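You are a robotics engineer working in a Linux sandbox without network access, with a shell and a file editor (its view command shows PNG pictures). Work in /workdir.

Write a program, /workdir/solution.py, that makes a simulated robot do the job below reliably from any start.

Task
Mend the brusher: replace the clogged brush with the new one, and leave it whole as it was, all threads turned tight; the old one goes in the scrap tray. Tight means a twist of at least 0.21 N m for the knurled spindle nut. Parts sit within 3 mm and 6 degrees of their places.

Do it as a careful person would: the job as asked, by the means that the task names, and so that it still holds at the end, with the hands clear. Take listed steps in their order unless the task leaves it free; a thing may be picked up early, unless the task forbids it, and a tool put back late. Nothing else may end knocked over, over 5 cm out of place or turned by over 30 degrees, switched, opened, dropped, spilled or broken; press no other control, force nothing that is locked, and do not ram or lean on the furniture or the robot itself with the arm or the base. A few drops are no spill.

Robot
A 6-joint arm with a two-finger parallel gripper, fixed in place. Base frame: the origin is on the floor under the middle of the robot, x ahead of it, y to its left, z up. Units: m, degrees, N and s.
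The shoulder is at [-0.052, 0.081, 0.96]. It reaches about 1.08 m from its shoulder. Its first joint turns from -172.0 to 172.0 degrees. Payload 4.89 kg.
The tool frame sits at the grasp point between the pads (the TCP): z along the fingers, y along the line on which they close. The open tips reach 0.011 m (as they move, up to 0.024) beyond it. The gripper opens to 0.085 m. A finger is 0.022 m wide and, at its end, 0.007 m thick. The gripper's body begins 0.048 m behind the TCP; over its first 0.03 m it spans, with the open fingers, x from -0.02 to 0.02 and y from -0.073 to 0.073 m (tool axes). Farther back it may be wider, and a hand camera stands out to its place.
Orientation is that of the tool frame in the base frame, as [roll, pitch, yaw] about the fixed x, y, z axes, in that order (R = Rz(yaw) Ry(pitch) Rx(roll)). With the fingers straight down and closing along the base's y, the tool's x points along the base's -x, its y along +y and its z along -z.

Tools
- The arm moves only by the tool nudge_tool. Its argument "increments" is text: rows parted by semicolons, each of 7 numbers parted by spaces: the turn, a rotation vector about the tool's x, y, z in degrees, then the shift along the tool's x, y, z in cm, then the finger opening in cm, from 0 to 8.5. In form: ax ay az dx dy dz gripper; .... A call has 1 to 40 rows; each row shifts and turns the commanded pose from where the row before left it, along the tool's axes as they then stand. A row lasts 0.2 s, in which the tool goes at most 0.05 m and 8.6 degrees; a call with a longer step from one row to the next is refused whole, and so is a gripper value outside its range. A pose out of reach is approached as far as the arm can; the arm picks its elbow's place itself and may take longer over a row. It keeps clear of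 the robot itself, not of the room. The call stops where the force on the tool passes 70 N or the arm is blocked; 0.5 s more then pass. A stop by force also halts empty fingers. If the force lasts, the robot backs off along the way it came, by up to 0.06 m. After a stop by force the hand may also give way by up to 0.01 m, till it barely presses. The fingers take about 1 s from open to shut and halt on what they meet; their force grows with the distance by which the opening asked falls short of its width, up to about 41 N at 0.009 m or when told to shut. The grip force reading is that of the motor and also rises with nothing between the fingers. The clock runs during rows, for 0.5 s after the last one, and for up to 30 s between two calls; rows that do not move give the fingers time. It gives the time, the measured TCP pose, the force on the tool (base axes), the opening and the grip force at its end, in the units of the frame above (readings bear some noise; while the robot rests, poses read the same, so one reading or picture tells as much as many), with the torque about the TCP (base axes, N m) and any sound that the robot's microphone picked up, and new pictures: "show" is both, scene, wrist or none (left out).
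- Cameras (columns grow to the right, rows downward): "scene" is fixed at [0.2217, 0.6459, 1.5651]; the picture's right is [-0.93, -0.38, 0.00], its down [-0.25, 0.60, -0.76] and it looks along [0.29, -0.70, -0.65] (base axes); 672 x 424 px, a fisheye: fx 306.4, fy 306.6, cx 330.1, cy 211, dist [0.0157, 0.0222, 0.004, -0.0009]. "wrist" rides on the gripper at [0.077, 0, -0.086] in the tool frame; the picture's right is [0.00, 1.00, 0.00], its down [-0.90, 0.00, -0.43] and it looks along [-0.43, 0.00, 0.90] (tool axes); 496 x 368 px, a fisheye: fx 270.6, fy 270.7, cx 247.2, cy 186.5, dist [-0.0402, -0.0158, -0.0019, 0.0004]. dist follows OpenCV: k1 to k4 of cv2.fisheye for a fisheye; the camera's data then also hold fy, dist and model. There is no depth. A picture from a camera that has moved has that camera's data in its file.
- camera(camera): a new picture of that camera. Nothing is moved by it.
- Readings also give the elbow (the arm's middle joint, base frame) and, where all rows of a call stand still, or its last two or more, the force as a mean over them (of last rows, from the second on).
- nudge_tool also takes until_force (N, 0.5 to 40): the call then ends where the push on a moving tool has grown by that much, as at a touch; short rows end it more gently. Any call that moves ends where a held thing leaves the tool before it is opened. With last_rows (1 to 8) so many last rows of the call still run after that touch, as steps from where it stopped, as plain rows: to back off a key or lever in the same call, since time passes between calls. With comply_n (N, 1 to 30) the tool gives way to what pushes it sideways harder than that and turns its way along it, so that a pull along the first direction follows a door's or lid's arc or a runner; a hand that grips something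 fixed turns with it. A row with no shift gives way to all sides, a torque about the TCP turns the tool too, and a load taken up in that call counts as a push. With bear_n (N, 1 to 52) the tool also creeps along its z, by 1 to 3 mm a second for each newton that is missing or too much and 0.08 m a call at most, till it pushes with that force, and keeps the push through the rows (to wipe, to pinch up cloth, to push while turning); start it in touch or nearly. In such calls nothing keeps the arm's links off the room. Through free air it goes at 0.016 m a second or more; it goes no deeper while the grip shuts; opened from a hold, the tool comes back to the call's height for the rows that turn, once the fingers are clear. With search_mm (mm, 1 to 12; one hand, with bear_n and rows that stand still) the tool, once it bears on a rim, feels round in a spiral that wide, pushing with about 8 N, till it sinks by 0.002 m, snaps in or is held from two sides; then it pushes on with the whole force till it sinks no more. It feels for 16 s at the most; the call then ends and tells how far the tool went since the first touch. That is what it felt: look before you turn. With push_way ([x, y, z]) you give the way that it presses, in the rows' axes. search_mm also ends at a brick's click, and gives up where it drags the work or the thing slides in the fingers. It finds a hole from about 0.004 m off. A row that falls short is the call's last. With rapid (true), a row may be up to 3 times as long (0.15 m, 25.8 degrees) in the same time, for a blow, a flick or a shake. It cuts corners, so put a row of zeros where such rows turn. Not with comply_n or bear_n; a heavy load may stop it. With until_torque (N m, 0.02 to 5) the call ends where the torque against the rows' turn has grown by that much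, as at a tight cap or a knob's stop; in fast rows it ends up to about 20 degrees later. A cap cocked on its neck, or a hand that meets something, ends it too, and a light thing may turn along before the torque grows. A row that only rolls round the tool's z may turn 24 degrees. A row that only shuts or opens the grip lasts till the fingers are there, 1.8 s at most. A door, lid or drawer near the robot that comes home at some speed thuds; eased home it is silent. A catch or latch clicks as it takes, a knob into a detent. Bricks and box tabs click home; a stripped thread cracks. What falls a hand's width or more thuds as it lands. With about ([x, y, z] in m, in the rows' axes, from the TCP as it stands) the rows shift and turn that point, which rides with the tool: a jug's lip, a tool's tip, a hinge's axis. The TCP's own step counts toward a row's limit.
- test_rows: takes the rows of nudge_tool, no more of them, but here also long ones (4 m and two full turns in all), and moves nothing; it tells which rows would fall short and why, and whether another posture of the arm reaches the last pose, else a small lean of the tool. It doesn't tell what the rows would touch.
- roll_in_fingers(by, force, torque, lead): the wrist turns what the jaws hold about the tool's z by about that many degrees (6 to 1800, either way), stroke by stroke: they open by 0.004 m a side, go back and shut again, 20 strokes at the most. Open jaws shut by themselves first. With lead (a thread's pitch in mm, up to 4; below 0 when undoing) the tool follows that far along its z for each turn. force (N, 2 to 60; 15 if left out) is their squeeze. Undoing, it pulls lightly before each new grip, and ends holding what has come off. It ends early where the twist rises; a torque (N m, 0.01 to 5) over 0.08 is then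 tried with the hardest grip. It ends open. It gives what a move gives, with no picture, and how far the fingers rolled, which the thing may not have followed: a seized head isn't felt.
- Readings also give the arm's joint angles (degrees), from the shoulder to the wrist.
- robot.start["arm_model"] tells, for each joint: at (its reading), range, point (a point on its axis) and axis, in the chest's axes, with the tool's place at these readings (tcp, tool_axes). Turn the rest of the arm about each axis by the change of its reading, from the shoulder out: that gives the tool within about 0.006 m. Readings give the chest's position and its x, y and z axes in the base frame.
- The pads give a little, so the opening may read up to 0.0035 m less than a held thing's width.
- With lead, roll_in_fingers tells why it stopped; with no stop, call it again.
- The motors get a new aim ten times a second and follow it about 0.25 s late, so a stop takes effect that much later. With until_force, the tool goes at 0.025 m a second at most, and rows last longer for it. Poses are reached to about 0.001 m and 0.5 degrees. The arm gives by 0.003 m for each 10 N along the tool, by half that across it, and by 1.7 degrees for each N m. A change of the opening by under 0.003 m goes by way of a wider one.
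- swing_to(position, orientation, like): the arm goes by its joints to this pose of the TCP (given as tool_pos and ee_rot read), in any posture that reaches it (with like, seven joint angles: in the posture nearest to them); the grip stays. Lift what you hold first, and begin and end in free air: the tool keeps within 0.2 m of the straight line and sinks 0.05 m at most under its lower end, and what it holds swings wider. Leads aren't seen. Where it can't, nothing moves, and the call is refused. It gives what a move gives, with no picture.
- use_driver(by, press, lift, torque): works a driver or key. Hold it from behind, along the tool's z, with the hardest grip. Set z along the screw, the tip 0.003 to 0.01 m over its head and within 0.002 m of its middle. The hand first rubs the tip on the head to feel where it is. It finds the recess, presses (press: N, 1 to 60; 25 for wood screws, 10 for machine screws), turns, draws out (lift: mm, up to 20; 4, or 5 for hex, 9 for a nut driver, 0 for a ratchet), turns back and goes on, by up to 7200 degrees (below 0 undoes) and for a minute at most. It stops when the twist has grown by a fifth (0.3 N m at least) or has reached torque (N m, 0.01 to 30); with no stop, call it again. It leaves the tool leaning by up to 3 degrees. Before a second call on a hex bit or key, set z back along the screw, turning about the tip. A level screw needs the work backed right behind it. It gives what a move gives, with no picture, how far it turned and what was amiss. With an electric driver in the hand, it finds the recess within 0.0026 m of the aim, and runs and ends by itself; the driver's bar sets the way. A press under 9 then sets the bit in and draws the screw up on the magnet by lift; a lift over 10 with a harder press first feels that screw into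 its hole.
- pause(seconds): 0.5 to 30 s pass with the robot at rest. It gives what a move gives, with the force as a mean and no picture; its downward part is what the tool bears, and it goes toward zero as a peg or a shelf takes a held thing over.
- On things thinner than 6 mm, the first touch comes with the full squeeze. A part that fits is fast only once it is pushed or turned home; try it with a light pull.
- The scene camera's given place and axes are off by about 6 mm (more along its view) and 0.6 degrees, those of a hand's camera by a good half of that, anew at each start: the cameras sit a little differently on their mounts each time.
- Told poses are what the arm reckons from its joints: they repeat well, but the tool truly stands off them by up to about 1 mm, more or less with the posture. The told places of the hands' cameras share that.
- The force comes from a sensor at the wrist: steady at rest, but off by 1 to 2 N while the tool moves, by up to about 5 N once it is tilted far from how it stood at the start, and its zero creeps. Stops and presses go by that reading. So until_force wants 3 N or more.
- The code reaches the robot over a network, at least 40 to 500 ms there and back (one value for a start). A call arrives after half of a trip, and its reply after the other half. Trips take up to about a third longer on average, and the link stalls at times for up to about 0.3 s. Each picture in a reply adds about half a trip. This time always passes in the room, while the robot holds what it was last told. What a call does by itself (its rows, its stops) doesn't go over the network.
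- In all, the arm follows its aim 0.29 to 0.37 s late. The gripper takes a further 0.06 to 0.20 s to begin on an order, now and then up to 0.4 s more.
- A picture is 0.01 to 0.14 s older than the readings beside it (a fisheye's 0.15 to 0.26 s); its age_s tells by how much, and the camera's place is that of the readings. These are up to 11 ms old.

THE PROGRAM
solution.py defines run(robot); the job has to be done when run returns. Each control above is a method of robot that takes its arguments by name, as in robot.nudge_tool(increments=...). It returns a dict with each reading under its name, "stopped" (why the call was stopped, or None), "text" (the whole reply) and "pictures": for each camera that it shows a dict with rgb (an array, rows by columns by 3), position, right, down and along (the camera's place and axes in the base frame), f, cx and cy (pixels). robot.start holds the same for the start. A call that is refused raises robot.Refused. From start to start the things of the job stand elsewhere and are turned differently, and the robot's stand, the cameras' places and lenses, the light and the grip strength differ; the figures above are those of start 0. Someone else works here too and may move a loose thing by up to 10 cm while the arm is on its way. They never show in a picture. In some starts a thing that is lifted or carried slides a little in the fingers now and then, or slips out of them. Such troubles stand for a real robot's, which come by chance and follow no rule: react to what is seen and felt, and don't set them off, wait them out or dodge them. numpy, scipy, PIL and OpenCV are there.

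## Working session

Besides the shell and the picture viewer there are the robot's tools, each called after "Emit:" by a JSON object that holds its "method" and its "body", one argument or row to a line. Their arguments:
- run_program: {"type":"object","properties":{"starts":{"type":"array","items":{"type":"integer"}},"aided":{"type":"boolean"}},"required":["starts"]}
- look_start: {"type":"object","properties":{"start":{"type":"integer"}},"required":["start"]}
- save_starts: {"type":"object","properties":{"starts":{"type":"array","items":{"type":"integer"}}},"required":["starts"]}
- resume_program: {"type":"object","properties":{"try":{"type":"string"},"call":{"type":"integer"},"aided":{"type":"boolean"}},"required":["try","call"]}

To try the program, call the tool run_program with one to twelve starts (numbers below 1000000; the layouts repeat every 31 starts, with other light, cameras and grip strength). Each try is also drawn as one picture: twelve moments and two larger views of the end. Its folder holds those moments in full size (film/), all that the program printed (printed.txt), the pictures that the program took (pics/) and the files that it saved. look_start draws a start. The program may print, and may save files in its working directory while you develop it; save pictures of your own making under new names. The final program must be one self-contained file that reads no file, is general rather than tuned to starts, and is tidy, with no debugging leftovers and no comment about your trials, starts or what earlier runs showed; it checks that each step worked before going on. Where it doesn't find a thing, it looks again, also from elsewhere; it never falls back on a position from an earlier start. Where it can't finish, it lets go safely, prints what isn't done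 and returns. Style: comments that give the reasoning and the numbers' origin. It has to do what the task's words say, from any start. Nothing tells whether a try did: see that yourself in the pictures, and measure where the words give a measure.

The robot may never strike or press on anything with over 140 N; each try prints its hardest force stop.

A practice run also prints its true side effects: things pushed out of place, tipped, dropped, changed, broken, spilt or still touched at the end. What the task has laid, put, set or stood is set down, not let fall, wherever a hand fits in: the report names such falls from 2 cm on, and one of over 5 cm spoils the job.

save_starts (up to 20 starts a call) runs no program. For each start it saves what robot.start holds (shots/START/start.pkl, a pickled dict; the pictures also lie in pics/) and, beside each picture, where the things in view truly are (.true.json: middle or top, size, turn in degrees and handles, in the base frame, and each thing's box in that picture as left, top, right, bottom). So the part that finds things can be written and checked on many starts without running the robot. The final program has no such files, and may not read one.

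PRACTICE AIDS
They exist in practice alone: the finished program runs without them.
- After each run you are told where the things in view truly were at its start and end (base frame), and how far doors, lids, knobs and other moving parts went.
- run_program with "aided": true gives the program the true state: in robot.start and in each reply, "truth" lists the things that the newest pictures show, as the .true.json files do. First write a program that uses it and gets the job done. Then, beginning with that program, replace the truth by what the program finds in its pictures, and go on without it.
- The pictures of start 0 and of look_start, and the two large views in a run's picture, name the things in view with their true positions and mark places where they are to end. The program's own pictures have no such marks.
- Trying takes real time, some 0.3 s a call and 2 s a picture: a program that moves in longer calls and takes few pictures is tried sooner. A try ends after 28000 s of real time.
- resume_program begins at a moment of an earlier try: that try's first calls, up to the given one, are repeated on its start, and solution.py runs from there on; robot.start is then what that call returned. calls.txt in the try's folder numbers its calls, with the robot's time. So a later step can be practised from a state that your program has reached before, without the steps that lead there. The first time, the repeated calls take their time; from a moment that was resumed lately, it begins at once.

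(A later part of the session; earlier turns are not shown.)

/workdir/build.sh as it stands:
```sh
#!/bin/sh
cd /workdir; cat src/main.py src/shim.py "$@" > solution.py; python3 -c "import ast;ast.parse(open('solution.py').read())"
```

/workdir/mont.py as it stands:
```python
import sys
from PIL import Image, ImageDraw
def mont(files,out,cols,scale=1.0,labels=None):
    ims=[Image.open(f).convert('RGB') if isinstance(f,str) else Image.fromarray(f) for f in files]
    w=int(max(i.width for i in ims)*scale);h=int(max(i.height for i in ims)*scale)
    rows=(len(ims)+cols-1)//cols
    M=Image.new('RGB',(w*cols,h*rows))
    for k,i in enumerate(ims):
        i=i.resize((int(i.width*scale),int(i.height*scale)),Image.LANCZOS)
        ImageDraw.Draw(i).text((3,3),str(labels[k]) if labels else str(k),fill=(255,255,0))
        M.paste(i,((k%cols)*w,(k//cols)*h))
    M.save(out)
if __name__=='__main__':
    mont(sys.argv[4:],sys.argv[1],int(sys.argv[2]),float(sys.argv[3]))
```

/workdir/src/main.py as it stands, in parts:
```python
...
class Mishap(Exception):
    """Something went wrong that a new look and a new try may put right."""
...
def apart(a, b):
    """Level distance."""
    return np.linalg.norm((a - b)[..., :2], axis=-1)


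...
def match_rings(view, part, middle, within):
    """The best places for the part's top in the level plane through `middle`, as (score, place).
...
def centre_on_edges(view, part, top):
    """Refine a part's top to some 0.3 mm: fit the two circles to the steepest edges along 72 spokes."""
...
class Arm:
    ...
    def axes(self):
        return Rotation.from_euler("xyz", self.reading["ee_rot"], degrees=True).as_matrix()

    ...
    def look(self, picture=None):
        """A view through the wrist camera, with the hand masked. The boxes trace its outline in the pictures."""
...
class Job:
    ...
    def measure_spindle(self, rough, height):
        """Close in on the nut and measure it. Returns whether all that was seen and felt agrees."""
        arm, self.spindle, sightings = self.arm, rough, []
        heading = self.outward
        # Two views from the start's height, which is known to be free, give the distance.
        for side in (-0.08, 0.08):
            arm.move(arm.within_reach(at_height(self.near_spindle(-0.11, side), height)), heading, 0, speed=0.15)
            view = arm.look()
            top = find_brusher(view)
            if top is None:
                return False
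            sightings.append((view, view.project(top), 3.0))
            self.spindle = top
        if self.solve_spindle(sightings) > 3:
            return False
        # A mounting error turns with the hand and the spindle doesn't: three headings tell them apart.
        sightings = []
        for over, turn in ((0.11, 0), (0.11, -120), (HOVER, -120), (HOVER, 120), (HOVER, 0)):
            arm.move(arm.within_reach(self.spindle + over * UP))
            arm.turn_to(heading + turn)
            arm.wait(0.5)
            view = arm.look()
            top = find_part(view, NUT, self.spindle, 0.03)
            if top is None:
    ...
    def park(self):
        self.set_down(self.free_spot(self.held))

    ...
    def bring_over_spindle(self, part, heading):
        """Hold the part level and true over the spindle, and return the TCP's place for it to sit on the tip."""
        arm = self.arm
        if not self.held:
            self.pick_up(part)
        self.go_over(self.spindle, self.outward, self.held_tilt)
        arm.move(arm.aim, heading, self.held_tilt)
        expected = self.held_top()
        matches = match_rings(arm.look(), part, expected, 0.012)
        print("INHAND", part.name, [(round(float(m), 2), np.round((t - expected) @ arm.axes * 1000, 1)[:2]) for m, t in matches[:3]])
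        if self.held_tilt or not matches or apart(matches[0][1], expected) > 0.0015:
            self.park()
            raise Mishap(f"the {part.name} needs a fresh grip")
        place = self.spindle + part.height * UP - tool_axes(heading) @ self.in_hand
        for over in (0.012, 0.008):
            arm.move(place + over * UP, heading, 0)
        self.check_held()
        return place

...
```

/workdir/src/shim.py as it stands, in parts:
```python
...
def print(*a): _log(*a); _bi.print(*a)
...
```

View /workdir/tmp/m.png

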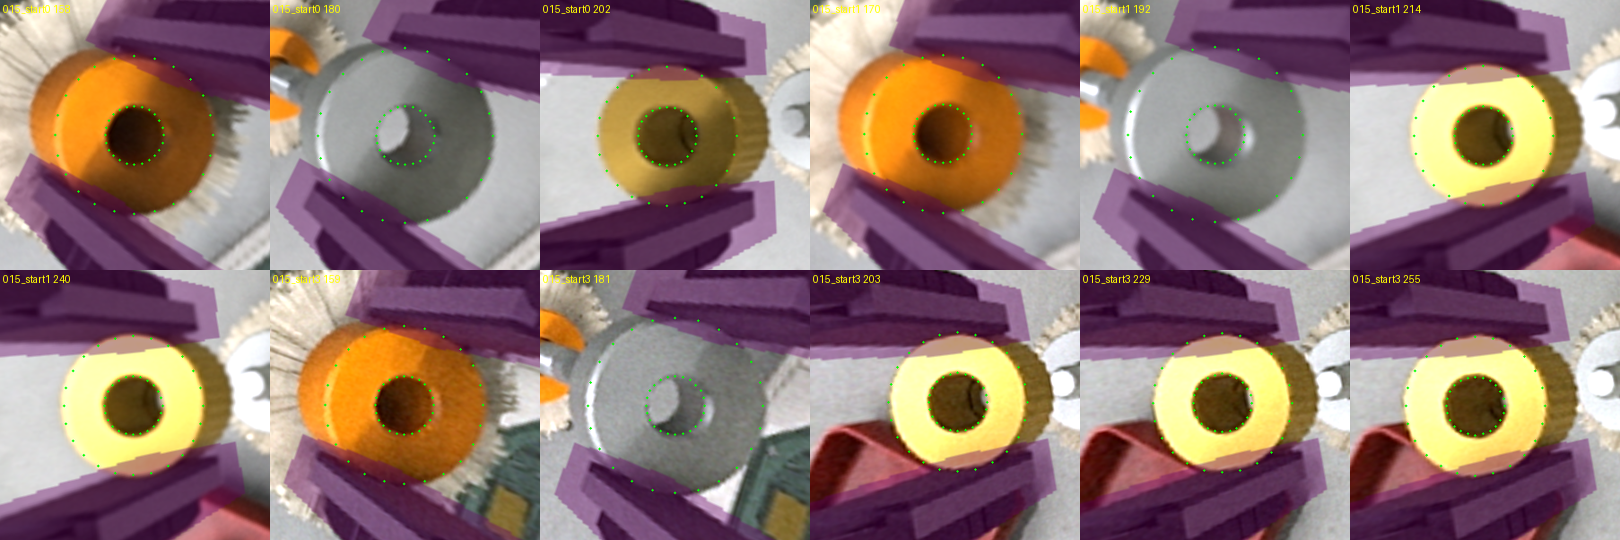

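```bash
cd /workdir && python3 - <<'E'
p='src/main.py'; s=open(p).read()
def rep(a,b,n=1):
    global s
    assert s.count(a)==n,(a,s.count(a)); s=s.replace(a,b)
rep('''        matches = match_rings(arm.look(), part, expected, 0.012)
        print("INHAND", part.name, [(round(float(m), 2), np.round((t - expected) @ arm.axes * 1000, 1)[:2]) for m, t in matches[:3]])
        if self.held_tilt or not matches or apart(matches[0][1], expected) > 0.0015:
            self.park()
            raise Mishap(f"the {part.name} needs a fresh grip")
''','''        view = arm.look()
        matches = match_rings(view, part, expected, 0.012)
        top = centre_on_edges(view, part, matches[0][1]) if matches else None
        print("INHAND", part.name, [round(float(m), 2) for m, t in matches[:2]], top is not None and np.round((top - expected) @ arm.axes * 1000, 1)[:2])
        if self.held_tilt or top is None or apart(top, expected) > 0.004:
            self.park()
            raise Mishap(f"the {part.name} needs a fresh grip")
        self.in_hand = arm.axes.T @ (top - arm.place)
''')
open(p,'w').write(s)
E
./build.sh
```

```text
(no output)
```

Emit:
{"method": "run_program", "body": {
  "starts": [4,5,6,7,8,9,10,11,12,13,14,15],
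  "aided": true
}}

```text
start 4: the program ran to its end; ended at 330 s after 186 calls; force stops 0; side effects: none; picture: runs/016_start4/film.png
truly, at the start (base frame, m): new brush middle [0.916, 0.273, 0.752], turned 172.0 degrees; clamp flange middle [0.741, 0.459, 0.861], turned -45.0 degrees; knurled spindle nut middle [0.741, 0.459, 0.874], turned -45.0 degrees; clogged brush middle [0.741, 0.459, 0.844], turned -45.0 degrees; scrap tray top [0.627, 0.667, 0.744], turned -31.0 degrees
truly, at the end (base frame, m): new brush middle [0.804, 0.39, 0.755], turned -153.0 degrees; clamp flange middle [0.612, 0.513, 0.745], turned -55.0 degrees; knurled spindle nut middle [0.654, 0.369, 0.748], turned 33.0 degrees; clogged brush middle [0.628, 0.666, 0.756], turned -31.0 degrees; scrap tray top [0.627, 0.667, 0.744], turned -31.0 degrees; scrap tray middle [0.627, 0.667, 0.755], turned -31.0 degrees; leaflet middle [0.897, 0.769, 0.873], turned -45.0 degrees
Trying again: stopped in row 13: the held thing left the tool; the commanded pose is now the measured one.
Trying again: stopped in row 11: the held thing left the tool; the commanded pose is now the measured one.
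Trying again: stopped in row 12: the held thing left the tool; the commanded pose is now the measured one.
Not done: the hand can't get at the new brush's place.
END clock 329.2 calls 186

start 5: the program ran to its end; ended at 536 s after 292 calls; force stops 0; side effects: bm nut on the floor; picture: runs/016_start5/film.png
truly, at the start (base frame, m): new brush middle [0.747, 0.312, 0.752], turned -105.0 degrees; clamp flange middle [0.741, 0.458, 0.861], turned -45.0 degrees; knurled spindle nut middle [0.741, 0.458, 0.874], turned -45.0 degrees; clogged brush middle [0.741, 0.458, 0.844], turned -45.0 degrees; scrap tray top [0.556, 0.503, 0.744], turned -27.0 degrees
truly, at the end (base frame, m): new brush middle [0.741, 0.458, 0.844], turned -123.0 degrees; clamp flange middle [0.741, 0.458, 0.861], turned -54.0 degrees; knurled spindle nut middle [0.305, -0.098, 0.008], turned 91.0 degrees; clogged brush middle [0.555, 0.502, 0.756], turned -35.0 degrees; scrap tray top [0.556, 0.503, 0.744], turned -27.0 degrees; yellow plug middle [0.373, 0.727, 0.747], turned -45.0 degrees; red plug middle [0.373, 0.784, 0.747], turned -45.0 degrees; scrap tray middle [0.556, 0.503, 0.755], turned -27.0 degrees; green plug middle [0.317, 0.727, 0.747], turned -45.0 degrees; blue plug middle [0.317, 0.671, 0.747], turned -45.0 degrees; leaflet middle [0.979, 0.675, 0.873], turned -56.0 degrees
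INHAND new brush [0.52, 0.28] [ 0.4 -0.1]
Trying again: the new brush stops 25 mm over its seat.
INHAND new brush [0.49, 0.28] [-0. -0.]
Trying again: the new brush stops 23 mm over its seat.
INHAND new brush [0.5, 0.29] [-0.  0.]
Trying again: the new brush stops 19 mm over its seat.
INHAND new brush [0.5, 0.28] [0. 0.]
Trying again: the new brush stops 27 mm over its seat.
INHAND new brush [0.5, 0.29] [0. 0.]
Trying again: the new brush stops 26 mm over its seat.
INHAND new brush [0.49, 0.28] [-0. -0.]
INHAND clamp flange [0.27, 0.18] [0.6 0. ]
Trying again: the clamp flange stops 16 mm over its seat.
INHAND clamp flange [0.28, 0.18] [0.1 0.1]
INHAND spindle nut [0.46, 0.15] [ 2.6 -0.3]
Trying again: the nut doesn't take the thread.
INHAND spindle nut [0.46, 0.16] [0. 0.]
Trying again: the fingers missed the nut.
Not done: the spindle nut was not found.
END clock 535.8 calls 292

start 6: the program ran to its end; ended at 539 s after 282 calls; force stops 0; side effects: none; picture: runs/016_start6/film.png
truly, at the start (base frame, m): new brush middle [0.883, 0.308, 0.752], turned -70.0 degrees; clamp flange middle [0.776, 0.423, 0.861], turned -45.0 degrees; knurled spindle nut middle [0.776, 0.423, 0.874], turned -45.0 degrees; clogged brush middle [0.776, 0.423, 0.844], turned -45.0 degrees; scrap tray top [0.579, 0.522, 0.744], turned -62.0 degrees
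truly, at the end (base frame, m): new brush middle [0.776, 0.423, 0.844], turned -60.0 degrees; clamp flange middle [0.776, 0.424, 0.861], turned -48.0 degrees; knurled spindle nut middle [0.776, 0.423, 0.874], turned 178.0 degrees; clogged brush middle [0.577, 0.522, 0.756], turned -33.0 degrees; scrap tray top [0.579, 0.522, 0.744], turned -62.0 degrees; scrap tray middle [0.579, 0.522, 0.755], turned -62.0 degrees; leaflet middle [0.979, 0.583, 0.873], turned -56.0 degrees
INHAND new brush [0.67, 0.24] [-0. -0.]
INHAND clamp flange [0.41] [-0.1 -0.1]
INHAND spindle nut [0.73, 0.21] [-1.6 -0.1]
Trying again: the nut doesn't take the thread.
INHAND spindle nut [0.74, 0.2] [-0. -0.]
Trying again: the nut doesn't take the thread.
INHAND spindle nut [0.74, 0.23] [0. 0.]
TWISTS [0.31, 0.29, 0.22, 0.16, 0.1, -0.01, 0.39, 0.55]
Done.
END clock 539.2 calls 282

start 7: the program ran to its end; ended at 516 s after 282 calls; force stops 0; side effects: none; picture: runs/016_start7/film.png
truly, at the start (base frame, m): new brush middle [0.81, 0.183, 0.752], turned -127.0 degrees; clamp flange middle [0.67, 0.458, 0.861], turned -45.0 degrees; knurled spindle nut middle [0.67, 0.458, 0.874], turned -45.0 degrees; clogged brush middle [0.67, 0.458, 0.844], turned -45.0 degrees; scrap tray top [0.523, 0.567, 0.744], turned -66.0 degrees
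truly, at the end (base frame, m): new brush middle [0.671, 0.459, 0.844], turned -105.0 degrees; clamp flange middle [0.671, 0.458, 0.861], turned -46.0 degrees; knurled spindle nut middle [0.67, 0.458, 0.874], turned 149.0 degrees; clogged brush middle [0.521, 0.564, 0.756], turned -32.0 degrees; scrap tray top [0.523, 0.567, 0.744], turned -66.0 degrees; scrap tray middle [0.523, 0.567, 0.755], turned -66.0 degrees; leaflet middle [0.776, 0.691, 0.873], turned -38.0 degrees
INHAND new brush [0.67, 0.24] [ 0.1 -0.1]
INHAND clamp flange [0.41] [0.5 0. ]
Trying again: the spindle nut is no longer where it was.
INHAND spindle nut [0.75, 0.16] [-0.5 -0. ]
Trying again: the nut doesn't take the thread.
INHAND spindle nut [0.75, 0.17] [-0.  0.]
TWISTS [0.08, -0.05, 0.12, 0.16, 0.23, 0.32, 0.54, 0.61]
Done.
END clock 516.1 calls 282

start 8: the program ran to its end; ended at 442 s after 254 calls; force stops 0; side effects: none; picture: runs/016_start8/film.png
truly, at the start (base frame, m): new brush middle [0.673, 0.312, 0.752], turned -21.0 degrees; clamp flange middle [0.6, 0.458, 0.861], turned -45.0 degrees; knurled spindle nut middle [0.6, 0.458, 0.874], turned -45.0 degrees; clogged brush middle [0.6, 0.458, 0.844], turned -45.0 degrees; scrap tray top [0.409, 0.598, 0.744], turned -76.0 degrees; blue plug middle [0.175, 0.671, 0.747], turned -45.0 degrees; green plug middle [0.175, 0.727, 0.747], turned -45.0 degrees; yellow plug middle [0.232, 0.727, 0.747], turned -45.0 degrees
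truly, at the end (base frame, m): new brush middle [0.599, 0.458, 0.844], turned -8.0 degrees; clamp flange middle [0.599, 0.458, 0.861], turned -43.0 degrees; knurled spindle nut middle [0.6, 0.458, 0.874], turned 177.0 degrees; clogged brush middle [0.407, 0.598, 0.756], turned -25.0 degrees; scrap tray top [0.409, 0.598, 0.744], turned -76.0 degrees; scrap tray middle [0.409, 0.598, 0.755], turned -76.0 degrees; leaflet middle [0.758, 0.715, 0.873], turned -51.0 degrees
INHAND new brush [0.61, 0.31] [0.  0.2]
INHAND clamp flange [0.39, 0.15] [-0.1  0.2]
INHAND spindle nut [0.74, 0.2] [-1.   0.1]
TWISTS [0.26, 0.46, 0.41]
Done.
END clock 442.3 calls 254

start 9: the program ran to its end; ended at 576 s after 286 calls; force stops 0; side effects: none; picture: runs/016_start9/film.png
truly, at the start (base frame, m): new brush middle [0.85, -0.472, 0.752], turned -126.0 degrees; clamp flange middle [0.898, -0.2, 0.861], turned -90.0 degrees; knurled spindle nut middle [0.898, -0.2, 0.874], turned -90.0 degrees; clogged brush middle [0.898, -0.2, 0.844], turned -90.0 degrees; scrap tray top [0.932, -0.019, 0.744], turned -127.0 degrees
truly, at the end (base frame, m): new brush middle [0.898, -0.2, 0.844], turned -105.0 degrees; clamp flange middle [0.898, -0.2, 0.861], turned -111.0 degrees; knurled spindle nut middle [0.898, -0.2, 0.874], turned 134.0 degrees; clogged brush middle [0.933, -0.021, 0.756], turned -79.0 degrees; scrap tray top [0.932, -0.019, 0.744], turned -127.0 degrees; scrap tray middle [0.932, -0.019, 0.755], turned -127.0 degrees; leaflet middle [1.188, -0.069, 0.873], turned -77.0 degrees
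INHAND new brush [0.66, 0.21] [0.9 0.1]
Trying again: the new brush needs a fresh grip.
INHAND new brush [0.67, 0.23] [0.1 0.2]
INHAND clamp flange [0.44, 0.11] [-0.   0.4]
INHAND spindle nut [0.73, 0.17] [-0.9  0.1]
TWISTS [0.12, 0.2, 0.14, 0.09, -0.07, 0.26, 0.4, 0.47]
Done.
END clock 575.7 calls 286

start 10: the program ran to its end; ended at 473 s after 258 calls; force stops 0; side effects: none; picture: runs/016_start10/film.png
truly, at the start (base frame, m): new brush middle [0.75, 0.301, 0.752], turned 112.0 degrees; clamp flange middle [0.776, 0.423, 0.861], turned -45.0 degrees; knurled spindle nut middle [0.776, 0.423, 0.874], turned -45.0 degrees; clogged brush middle [0.776, 0.423, 0.844], turned -45.0 degrees; scrap tray top [0.636, 0.513, 0.744], turned -25.0 degrees
truly, at the end (base frame, m): new brush middle [0.776, 0.423, 0.844], turned 91.0 degrees; clamp flange middle [0.777, 0.423, 0.861], turned -51.0 degrees; knurled spindle nut middle [0.776, 0.423, 0.874], turned -174.0 degrees; clogged brush middle [0.634, 0.514, 0.756], turned -36.0 degrees; scrap tray top [0.636, 0.513, 0.744], turned -25.0 degrees; scrap tray middle [0.636, 0.513, 0.755], turned -25.0 degrees; leaflet middle [0.965, 0.621, 0.873], turned -62.0 degrees
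INHAND new brush [0.64, 0.26] [-0.1  0. ]
INHAND clamp flange [0.32, 0.11] [0.2 0.1]
INHAND spindle nut [0.72, 0.18] [-0.8 -0. ]
TWISTS [-0.07, 0.13, 0.17, 0.24, 0.4, 0.54]
Done.
END clock 473.2 calls 258

start 11: the program ran to its end; ended at 565 s after 305 calls; force stops 0; side effects: none; picture: runs/016_start11/film.png
truly, at the start (base frame, m): new brush middle [0.836, 0.317, 0.752], turned 123.0 degrees; clamp flange middle [0.705, 0.494, 0.861], turned -45.0 degrees; knurled spindle nut middle [0.705, 0.494, 0.874], turned -45.0 degrees; clogged brush middle [0.705, 0.494, 0.844], turned -45.0 degrees; scrap tray top [0.518, 0.618, 0.744], turned -14.0 degrees
truly, at the end (base frame, m): new brush middle [0.706, 0.494, 0.844], turned 137.0 degrees; clamp flange middle [0.706, 0.494, 0.861], turned -45.0 degrees; knurled spindle nut middle [0.705, 0.494, 0.874], turned 177.0 degrees; clogged brush middle [0.521, 0.619, 0.756], turned -29.0 degrees; scrap tray top [0.518, 0.618, 0.744], turned -14.0 degrees; scrap tray middle [0.518, 0.618, 0.755], turned -14.0 degrees; leaflet middle [0.968, 0.621, 0.873], turned -29.0 degrees
INHAND new brush [0.62, 0.19] [0.7 0. ]
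Trying again: the new brush stops 48 mm over its seat.
INHAND new brush [0.61, 0.22] [0. 0.]
INHAND clamp flange [0.39] [0.8 0.2]
Trying again: the clamp flange stops 24 mm over its seat.
INHAND clamp flange [0.42] [0. 0.]
Trying again: the clamp flange stops 25 mm over its seat.
INHAND clamp flange [0.41] [-0. -0.]
Trying again: the clamp flange stops 25 mm over its seat.
INHAND clamp flange [0.4] [-0.1  0. ]
Trying again: the spindle nut is no longer where it was.
INHAND spindle nut [0.74] [-0.1  0.1]
TWISTS [0.11, 0.11, 0.2, 0.24, 0.16, 0.1, -0.01, 0.32, 0.46, 0.6]
Done.
END clock 564.4 calls 305

start 12: the program ran to its end; ended at 492 s after 257 calls; force stops 0; side effects: none; picture: runs/016_start12/film.png
truly, at the start (base frame, m): new brush middle [0.757, 0.305, 0.752], turned -101.0 degrees; clamp flange middle [0.706, 0.423, 0.861], turned -45.0 degrees; knurled spindle nut middle [0.706, 0.423, 0.874], turned -45.0 degrees; clogged brush middle [0.706, 0.423, 0.844], turned -45.0 degrees; scrap tray top [0.571, 0.481, 0.744], turned -46.0 degrees; blue plug middle [0.281, 0.635, 0.747], turned -45.0 degrees
truly, at the end (base frame, m): new brush middle [0.706, 0.423, 0.844], turned -151.0 degrees; clamp flange middle [0.706, 0.423, 0.861], turned -50.0 degrees; knurled spindle nut middle [0.706, 0.423, 0.874], turned -168.0 degrees; clogged brush middle [0.568, 0.48, 0.756], turned -40.0 degrees; scrap tray top [0.571, 0.481, 0.744], turned -46.0 degrees; scrap tray middle [0.571, 0.481, 0.755], turned -46.0 degrees; leaflet middle [0.935, 0.467, 0.873], turned -57.0 degrees
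INHAND new brush [0.66, 0.29] [-0.   0.2]
INHAND clamp flange [0.43] [0.  0.2]
INHAND spindle nut [0.72, 0.2] [-0.5  0.1]
TWISTS [0.12, 0.15, 0.23, 0.35, 0.53]
Done.
END clock 491.9 calls 257

start 13: the program ran to its end; ended at 449 s after 256 calls; force stops 0; side effects: none; picture: runs/016_start13/film.png
truly, at the start (base frame, m): new brush middle [0.866, 0.183, 0.752], turned -28.0 degrees; clamp flange middle [0.706, 0.423, 0.861], turned -45.0 degrees; knurled spindle nut middle [0.706, 0.423, 0.874], turned -45.0 degrees; clogged brush middle [0.706, 0.423, 0.844], turned -45.0 degrees; scrap tray top [0.58, 0.568, 0.744], turned -65.0 degrees
truly, at the end (base frame, m): new brush middle [0.974, 0.142, 0.752], turned -152.0 degrees; clamp flange middle [0.557, 0.408, 0.745], turned -29.0 degrees; knurled spindle nut middle [0.616, 0.331, 0.748], turned 41.0 degrees; clogged brush middle [0.58, 0.567, 0.756], turned -32.0 degrees; scrap tray top [0.58, 0.568, 0.744], turned -65.0 degrees
Trying again: stopped in row 11: the held thing left the tool; the commanded pose is now the measured one.
Trying again: the fingers met something on the way down to the new brush.
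Trying again: the fingers met something on the way down to the new brush.
Trying again: the fingers met something on the way down to the new brush.
Trying again: the fingers met something on the way down to the new brush.
Trying again: the fingers met something on the way down to the new brush.
Trying again: the fingers met something on the way down to the new brush.
Trying again: the fingers met something on the way down to the new brush.
Not done: too many mishaps with the new brush.
END clock 448.6 calls 256

start 14: the program ran to its end; ended at 447 s after 267 calls; force stops 0; side effects: bm flange is still touched; picture: runs/016_start14/film.png
truly, at the start (base frame, m): new brush middle [0.921, 0.242, 0.752], turned 179.0 degrees; clamp flange middle [0.776, 0.352, 0.861], turned -45.0 degrees; knurled spindle nut middle [0.776, 0.352, 0.874], turned -45.0 degrees; clogged brush middle [0.776, 0.352, 0.844], turned -45.0 degrees; scrap tray top [0.588, 0.483, 0.744], turned -38.0 degrees; blue plug middle [0.352, 0.565, 0.747], turned -45.0 degrees; yellow plug middle [0.408, 0.621, 0.747], turned -45.0 degrees; green plug middle [0.352, 0.621, 0.747], turned -45.0 degrees; scrap tray middle [0.588, 0.483, 0.755], turned -38.0 degrees; red plug middle [0.408, 0.678, 0.747], turned -45.0 degrees
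truly, at the end (base frame, m): new brush middle [0.776, 0.353, 0.844], turned -166.0 degrees; clamp flange middle [0.78, 0.354, 0.918], turned -91.0 degrees; knurled spindle nut middle [0.687, 0.262, 0.748], turned 36.0 degrees; clogged brush middle [0.589, 0.482, 0.756], turned -30.0 degrees; scrap tray top [0.588, 0.483, 0.744], turned -38.0 degrees; scrap tray middle [0.588, 0.483, 0.755], turned -38.0 degrees; leaflet middle [0.926, 0.628, 0.873], turned -54.0 degrees
INHAND new brush [0.66, 0.3] [-0.1 -0.2]
Trying again: the new brush needs a fresh grip.
INHAND new brush [0.65, 0.27] [ 0.4 -0.2]
INHAND clamp flange [0.38, 0.13] [ 3.4 -0.2]
Trying again: the clamp flange stops 32 mm over its seat.
INHAND clamp flange [0.37, 0.19] [0.1 0.1]
Trying again: the clamp flange stops 32 mm over its seat.
INHAND clamp flange [0.35, 0.2] [-0.1 -0.1]
Trying again: the clamp flange stops 32 mm over its seat.
INHAND clamp flange [0.38, 0.19] [-0.  0.]
Trying again: the clamp flange stops 32 mm over its seat.
INHAND clamp flange [0.36, 0.21] [0.  0.1]
Trying again: the clamp flange stops 32 mm over its seat.
INHAND clamp flange [0.37, 0.19] [0.1 0. ]
Trying again: the clamp flange stops 32 mm over its seat.
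INHAND clamp flange [0.33, 0.23] [-0.1 -0. ]
Trying again: the clamp flange stops 32 mm over its seat.
INHAND clamp flange [0.35, 0.19] [ 0. -0.]
Trying again: the clamp flange stops 32 mm over its seat.
Not done: too many mishaps with the clamp flange.
END clock 446.7 calls 267

start 15: the program ran to its end; ended at 531 s after 265 calls; force stops 0; side effects: none; picture: runs/016_start15/film.png
truly, at the start (base frame, m): new brush middle [0.804, 0.44, 0.752], turned 41.0 degrees; clogged brush middle [0.706, 0.564, 0.844], turned -45.0 degrees; scrap tray top [0.509, 0.661, 0.744], turned -35.0 degrees
truly, at the end (base frame, m): new brush middle [0.706, 0.565, 0.844], turned 51.0 degrees; clamp flange middle [0.706, 0.564, 0.861], turned -41.0 degrees; knurled spindle nut middle [0.706, 0.564, 0.874], turned 179.0 degrees; clogged brush middle [0.508, 0.662, 0.756], turned -30.0 degrees; scrap tray top [0.509, 0.661, 0.744], turned -35.0 degrees; scrap tray middle [0.509, 0.661, 0.755], turned -35.0 degrees; leaflet middle [0.884, 0.734, 0.873], turned -42.0 degrees
INHAND new brush [0.59, 0.26] [-0.1  0.2]
INHAND clamp flange [0.41] [-0.1  0.3]
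INHAND spindle nut [0.75, 0.19] [-0.5 -0.1]
Trying again: the nut doesn't take the thread.
INHAND spindle nut [0.75, 0.2] [-0.  0.]
TWISTS [0.15, 0.27, 0.35, 0.37]
Done.
END clock 530.4 calls 265
```

```bash
cd /workdir; grep -n ">> fit" -A200 runs/016_start4/log.txt | cut -c1-215 | grep -v "^.*#.*n=1  p" | head -120
```

```text
212:>> fit  new brush
213->> bring_over_spindle  new brush 24.5375
214->> pick_up  new brush
215-  #154 t=282.7 n=18  p=[0.896, 0.2694, 0.9429] e=[180.0, 0.1, -170.8] F=[-0.4, 0.3, -0.1] T=[-0.04, -0.05, -0.01] g=0.0853/0.0 j6=-0.1  
216-  #155 pic tray [0.627, 0.667, 0.744] y-31.0 tNone
217-<< find_part  new brush [0.9159 0.2729 0.7633] 0.3000 -> [0.9167 0.2724 0.7633]
218-<< posture  [0.9167 0.2724 0.7633] new brush -> (9.0622,4)
219-  #156 t=284.6 n=3  p=[0.917, 0.2724, 0.9428] e=[179.9, 3.7, -170.8] F=[-0.4, -0.6, 0.3] T=[0.06, -0.05, 0.01] g=0.0853/0.1 j6=-0.1  
220-  #157 pic 
221-<< find_part  new brush [0.9167 0.2724 0.7633] 0.0120 -> [0.917  0.2724 0.7633]
223-  #159 t=288.8 n=9  p=[0.9171, 0.2729, 0.8088] e=[-180.0, 4.2, -171.3] F=[-0.4, -0.4, 0.0] T=[0.07, -0.05, 0.01] g=0.0612/0.1 j6=0.4  
224-  #160 pic 
225-<< find_part  new brush [0.917  0.2724 0.7633] 0.0120 -> [0.9163 0.2724 0.7633]
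226->> grasp  new brush [0.9163 0.2724 0.7633] 9.0622 4
228-  #162 t=291.7 n=3  p=[0.9155, 0.2719, 0.7948] e=[-179.7, 3.8, -170.8] F=[-0.2, -1.0, 0.6] T=[0.17, -0.01, 0.04] g=0.0524/0.1 j6=-0.1  
229-  #163 t=293.6 n=6 {'until_force': 5.0} p=[0.9157, 0.2719, 0.7771] e=[-179.7, 3.8, -170.8] F=[0.5, -0.6, 0.1] T=[0.08, 0.07, 0.02] g=0.0524/0.0 j6=-0.1  
231-  #165 t=298.1 n=11  p=[0.9151, 0.2723, 0.9424] e=[-180.0, 4.2, -170.8] F=[0.1, -0.1, 0.2] T=[0.0, 0.02, 0.0] g=0.0231/0.1 j6=-0.1 stopped in row 11: the held thing left the tool; the commanded pose is now the m
232-Trying again: stopped in row 11: the held thing left the tool; the commanded pose is now the measured one.
233->> recover  new brush
234-  #166 t=299.7 n=1 {'seconds': 1.0} p=[0.9151, 0.2722, 0.9424] e=[-180.0, 4.2, -170.8] F=[0.1, 0.0, 0.3] T=[-0.01, 0.0, -0.01] g=0.0231/0.0 j6=-0.1  
237:>> fit  new brush
238->> bring_over_spindle  new brush 24.5375
239->> pick_up  new brush
240-  #169 t=304.3 n=3  p=[0.896, 0.268, 0.9422] e=[180.0, 0.1, -170.8] F=[-0.2, -0.1, 0.3] T=[0.02, -0.02, 0.02] g=0.0853/0.1 j6=-0.2  
241-  #170 pic new [0.941, 0.239, 0.752] y175.0 t0
242-<< find_part  new brush [0.9151 0.2722 0.7633] 0.3000 -> [0.9413 0.2384 0.7633]
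243-<< posture  [0.9413 0.2384 0.7633] new brush -> (6.6929,8)
244-  #171 t=306.4 n=4  p=[0.9412, 0.2381, 0.9416] e=[-179.9, 7.9, -173.5] F=[-0.6, -0.2, -0.1] T=[0.03, -0.08, 0.03] g=0.0853/0.0 j6=0.2  
245-  #172 pic 
246-<< find_part  new brush [0.9413 0.2384 0.7633] 0.0120 -> [0.9413 0.2382 0.7633]
248-  #174 t=310.6 n=9  p=[0.9413, 0.2382, 0.8087] e=[-179.9, 7.9, -173.5] F=[-0.2, -0.3, 0.8] T=[0.04, -0.02, 0.02] g=0.0612/0.0 j6=0.2  
249-  #175 pic 
250-<< find_part  new brush [0.9413 0.2382 0.7633] 0.0120 -> [0.9409 0.2384 0.7633]
251->> grasp  new brush [0.9409 0.2384 0.7633] 6.6929 8
253-  #177 t=313.5 n=3  p=[0.9391, 0.2385, 0.7952] e=[-179.9, 7.9, -173.5] F=[0.6, -0.4, 0.6] T=[0.05, 0.09, 0.03] g=0.0524/0.0 j6=0.2  
254-  #178 t=315.4 n=6 {'until_force': 5.0} p=[0.9392, 0.2386, 0.7782] e=[-179.9, 7.9, -173.5] F=[-0.7, -0.4, 0.6] T=[0.05, -0.1, 0.03] g=0.0524/0.2 j6=0.2  
256-  #180 t=320.0 n=11  p=[0.939, 0.238, 0.9423] e=[-179.9, 7.9, -173.0] F=[0.1, -0.5, -0.7] T=[0.06, 0.01, 0.02] g=0.0357/39.7 j6=-0.3  
257-  #181 t=323.0 n=12  p=[0.7414, 0.4577, 0.9426] e=[179.7, 8.4, -155.8] F=[-0.4, -1.3, 0.2] T=[0.19, -0.08, 0.05] g=0.0231/0.1 j6=0.2 stopped in row 12: the held thing left the tool; the commanded pose is now the
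258-Trying again: stopped in row 12: the held thing left the tool; the commanded pose is now the measured one.
259->> recover  new brush
260-  #182 t=324.7 n=1 {'seconds': 1.0} p=[0.7414, 0.4576, 0.9424] e=[179.7, 8.4, -155.8] F=[-0.6, -1.5, 0.5] T=[0.2, -0.09, 0.04] g=0.0231/0.1 j6=0.2  
263:>> fit  new brush
264->> bring_over_spindle  new brush 24.5375
265->> pick_up  new brush
266-  #185 t=329.2 n=4  p=[0.7409, 0.4574, 0.9422] e=[-179.9, 0.1, -155.3] F=[0.2, 0.5, 0.0] T=[-0.07, 0.03, 0.0] g=0.0853/0.1 j6=-0.2  
267-  #186 pic new [0.804, 0.39, 0.755] y-153.0 t8; tray [0.627, 0.667, 0.755] y-31.0 t0
268-<< find_part  new brush [0.7414 0.4576 0.7633] 0.3000 -> [0.8072 0.3886 0.7633]
269-Not done: the hand can't get at the new brush's place.
270-END clock 329.2 calls 186
```

```bash
cd /workdir && grep -n "left the tool" -B6 -A8 runs/016_start4/log.txt | head -18| cut -c1-215;  grep -n "left the tool" -B8 -A40 runs/016_start13/log.txt | cut -c1-215 | grep -v "^.*#.*n=1  p"; grep -n "pic new" runs/016_start13/log.txt | cut -c1-150; python3 - <<'E'
import sys,glob; sys.path[:0]=['.']
from mont import mont
a=sorted(glob.glob('runs/016_start4/pics/*wrist.png'));b=sorted(glob.glob('runs/016_start13/pics/*wrist.png'));c=sorted(glob.glob('runs/016_start14/pics/*wrist.png'))
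mont([a[-1],b[-2],b[-1],c[-9],c[-8],c[-1]],'tmp/m.png',3,1.2)
E
```

```text
168-  #122 pic tray [0.627, 0.667, 0.744] y-31.0 tNone; tray [0.627, 0.667, 0.755] y-31.0 t0
169->> grasp  clogged brush [0.7412 0.4583 0.8553] 24.5375
170-  #123 t=226.1 n=1  p=[0.7409, 0.4576, 0.9422] e=[179.8, 0.3, -155.4] F=[-0.2, -0.1, 0.7] T=[0.01, -0.03, 0.0] g=0.052/0.0 j6=-0.2  
171-  #124 t=227.7 n=4  p=[0.7408, 0.4588, 0.8872] e=[-180.0, -0.2, -155.4] F=[0.3, -0.5, 0.8] T=[0.08, 0.04, 0.0] g=0.052/0.1 j6=0.0  
172-  #125 t=229.8 n=7 {'until_force': 5.0} p=[0.7413, 0.4586, 0.8694] e=[-180.0, -0.2, -155.4] F=[0.4, 0.3, 0.3] T=[-0.04, 0.08, 0.01] g=0.052/0.0 j6=-0.1  
173-  #126 t=231.4 n=1  p=[0.7414, 0.4586, 0.8696] e=[-180.0, -0.2, -155.4] F=[0.6, -0.3, 0.4] T=[0.02, 0.08, 0.01] g=0.0343/39.1 j6=-0.1  
174:  #127 t=234.7 n=16 {'until_force': 20.0} p=[0.7411, 0.4586, 0.9118] e=[-180.0, -0.2, -155.4] F=[0.5, 0.2, 0.6] T=[-0.04, 0.09, 0.0] g=0.0231/0.0 j6=-0.1 stopped in row 13: the held thing left the tool; the comm
175:Trying again: stopped in row 13: the held thing left the tool; the commanded pose is now the measured one.
176->> recover  clogged brush
177-  #128 t=236.3 n=1 {'seconds': 1.0} p=[0.7412, 0.4586, 0.912] e=[-180.0, -0.2, -155.4] F=[0.5, -0.3, 0.3] T=[0.04, 0.09, 0.0] g=0.0231/0.1 j6=-0.1  
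178-  #129 t=237.9 n=1  p=[0.7411, 0.4586, 0.912] e=[-180.0, -0.2, -155.4] F=[0.3, 0.1, 0.1] T=[-0.01, 0.07, 0.01] g=0.052/0.1 j6=-0.1  
179-  #130 t=239.5 n=4  p=[0.7411, 0.4587, 0.9423] e=[-180.0, -0.2, -155.4] F=[0.3, 0.1, -0.5] T=[-0.01, 0.05, -0.02] g=0.052/0.0 j6=-0.1  
180-  #131 t=241.0 n=1  p=[0.7411, 0.4587, 0.9422] e=[-180.0, -0.2, -155.4] F=[0.7, 0.2, -0.2] T=[-0.02, 0.12, -0.02] g=0.0853/0.0 j6=-0.1  
181->> scrap  clogged brush
182->> take_off  clogged brush
183-  #132 t=242.4 n=3  p=[0.7411, 0.4587, 0.9422] e=[-180.0, -0.2, -155.4] F=[0.7, -0.1, 0.0] T=[0.02, 0.11, -0.03] g=0.0853/0.0 j6=-0.1  
--
225-<< find_part  new brush [0.917  0.2724 0.7633] 0.0120 -> [0.9163 0.2724 0.7633]
209-  #149 t=282.5 n=9  p=[0.8646, 0.1827, 0.809] e=[-179.8, 0.0, -176.8] F=[-0.6, -0.1, 0.2] T=[-0.01, -0.11, -0.01] g=0.0612/0.1 j6=0.3  
210-  #150 pic 
211-<< find_part  new brush [0.8649 0.1828 0.7639] 0.0120 -> [0.8654 0.1833 0.7639]
212->> grasp  new brush [0.8654 0.1833 0.7639] 3.4513 0
214-  #152 t=285.8 n=3  p=[0.8649, 0.1835, 0.7962] e=[-179.8, -0.1, -176.8] F=[0.4, 0.0, 0.4] T=[0.0, 0.03, 0.0] g=0.0524/0.1 j6=0.3  
215-  #153 t=288.0 n=7 {'until_force': 5.0} p=[0.8649, 0.1832, 0.7776] e=[-179.8, -0.1, -176.8] F=[-0.2, -0.3, 0.7] T=[0.03, -0.03, 0.01] g=0.0524/0.2 j6=0.3  
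217:  #155 t=293.0 n=11  p=[0.8657, 0.1832, 0.9428] e=[-179.8, -0.1, -176.8] F=[-0.4, -0.5, 0.1] T=[0.08, -0.08, -0.02] g=0.0232/0.1 j6=0.3 stopped in row 11: the held thing left the tool; the commanded pose is now 
218:Trying again: stopped in row 11: the held thing left the tool; the commanded pose is now the measured one.
219->> recover  new brush
220-  #156 t=294.7 n=1 {'seconds': 1.0} p=[0.8657, 0.1832, 0.9428] e=[-179.8, -0.1, -176.8] F=[-0.7, 0.1, 0.1] T=[-0.01, -0.13, -0.01] g=0.0232/0.1 j6=0.3  
223->> fit  new brush
224->> bring_over_spindle  new brush 23.2380
225->> pick_up  new brush
226-  #159 t=299.2 n=3  p=[0.8657, 0.1832, 0.9428] e=[-179.8, -0.1, -176.8] F=[-0.2, -0.3, 0.0] T=[0.04, -0.04, -0.02] g=0.0853/0.1 j6=0.3  
227-  #160 pic new [0.974, 0.142, 0.752] y-152.0 t180
228-<< find_part  new brush [0.8657 0.1832 0.7639] 0.3000 -> [0.9719 0.1412 0.7639]
229-<< posture  [0.9719 0.1412 0.7639] new brush -> (0.4566,12)
230-  #161 t=302.0 n=6  p=[0.9721, 0.1417, 0.9432] e=[-179.9, 12.1, -179.3] F=[-0.5, 0.2, -0.1] T=[-0.04, -0.09, -0.01] g=0.0853/0.1 j6=-0.2  
231-  #162 pic 
232-<< find_part  new brush [0.9719 0.1412 0.7639] 0.0120 -> [0.9736 0.1414 0.7639]
234-  #164 t=306.5 n=9  p=[0.9732, 0.1419, 0.809] e=[-179.9, 12.1, -179.3] F=[-0.5, -0.2, 0.5] T=[0.02, -0.06, 0.02] g=0.0612/0.1 j6=-0.2  
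235-  #165 pic 
236-<< find_part  new brush [0.9736 0.1414 0.7639] 0.0120 -> [0.9737 0.1418 0.7639]
237->> grasp  new brush [0.9737 0.1418 0.7639] 0.4566 12
239-  #167 t=309.6 n=3  p=[0.971, 0.1416, 0.7959] e=[-179.9, 12.1, -179.8] F=[-0.6, 0.1, 0.2] T=[-0.03, -0.1, 0.02] g=0.0524/0.1 j6=0.3  
240-  #168 t=311.9 n=6 {'until_force': 5.0} p=[0.9709, 0.1418, 0.7844] e=[-180.0, 12.1, -179.8] F=[-0.4, 0.3, 0.8] T=[-0.07, -0.04, 0.0] g=0.0524/0.0 j6=0.3 stopped in row 6: the force on the tool changed by as much
241-Trying again: the fingers met something on the way down to the new brush.
242->> recover  new brush
243-  #169 t=313.7 n=1 {'seconds': 1.0} p=[0.971, 0.1418, 0.7844] e=[-179.9, 12.1, -179.7] F=[-0.7, 0.1, 0.1] T=[-0.04, -0.09, 0.01] g=0.0524/0.0 j6=0.3  
245-  #171 t=317.6 n=10  p=[0.9707, 0.1418, 0.9429] e=[179.9, 11.9, -179.8] F=[-0.5, 0.2, 0.2] T=[-0.04, -0.07, -0.02] g=0.0524/0.0 j6=0.3  
247->> fit  new brush
248->> bring_over_spindle  new brush 23.2380
249->> pick_up  new brush
250-  #173 t=321.1 n=5  p=[0.9235, 0.1408, 0.9429] e=[179.7, 0.3, -179.4] F=[0.2, -0.3, 0.8] T=[0.03, 0.03, -0.02] g=0.0853/0.1 j6=-0.3  
251-  #174 pic 
252-<< find_part  new brush [0.9737 0.1418 0.7639] 0.3000 -> [0.9726 0.1411 0.7639]
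253-<< posture  [0.9726 0.1411 0.7639] new brush -> (0.4441,12)
254-  #175 t=323.6 n=5  p=[0.9726, 0.1407, 0.9431] e=[-180.0, 11.9, -179.3] F=[-0.4, 0.3, -0.1] T=[-0.08, -0.07, 0.01] g=0.0853/0.0 j6=-0.2  
255-  #176 pic 
256-<< find_part  new brush [0.9726 0.1411 0.7639] 0.0120 -> [0.9735 0.1413 0.7639]
258-  #178 t=328.0 n=9  p=[0.9732, 0.1417, 0.8084] e=[-180.0, 11.8, -179.8] F=[-0.6, 0.2, 0.4] T=[-0.04, -0.06, -0.01] g=0.0612/0.0 j6=0.3  
4:  #2 pic new [0.866, 0.183, 0.752] y-28.0 t0; fl [0.706, 0.423, 0.861] y-45.0 t0; nut [0.706, 0.423, 0.874] y-45.0 t0; old [0.706, 0.423, 0.844] y-4
227:  #160 pic new [0.974, 0.142, 0.752] y-152.0 t180
```

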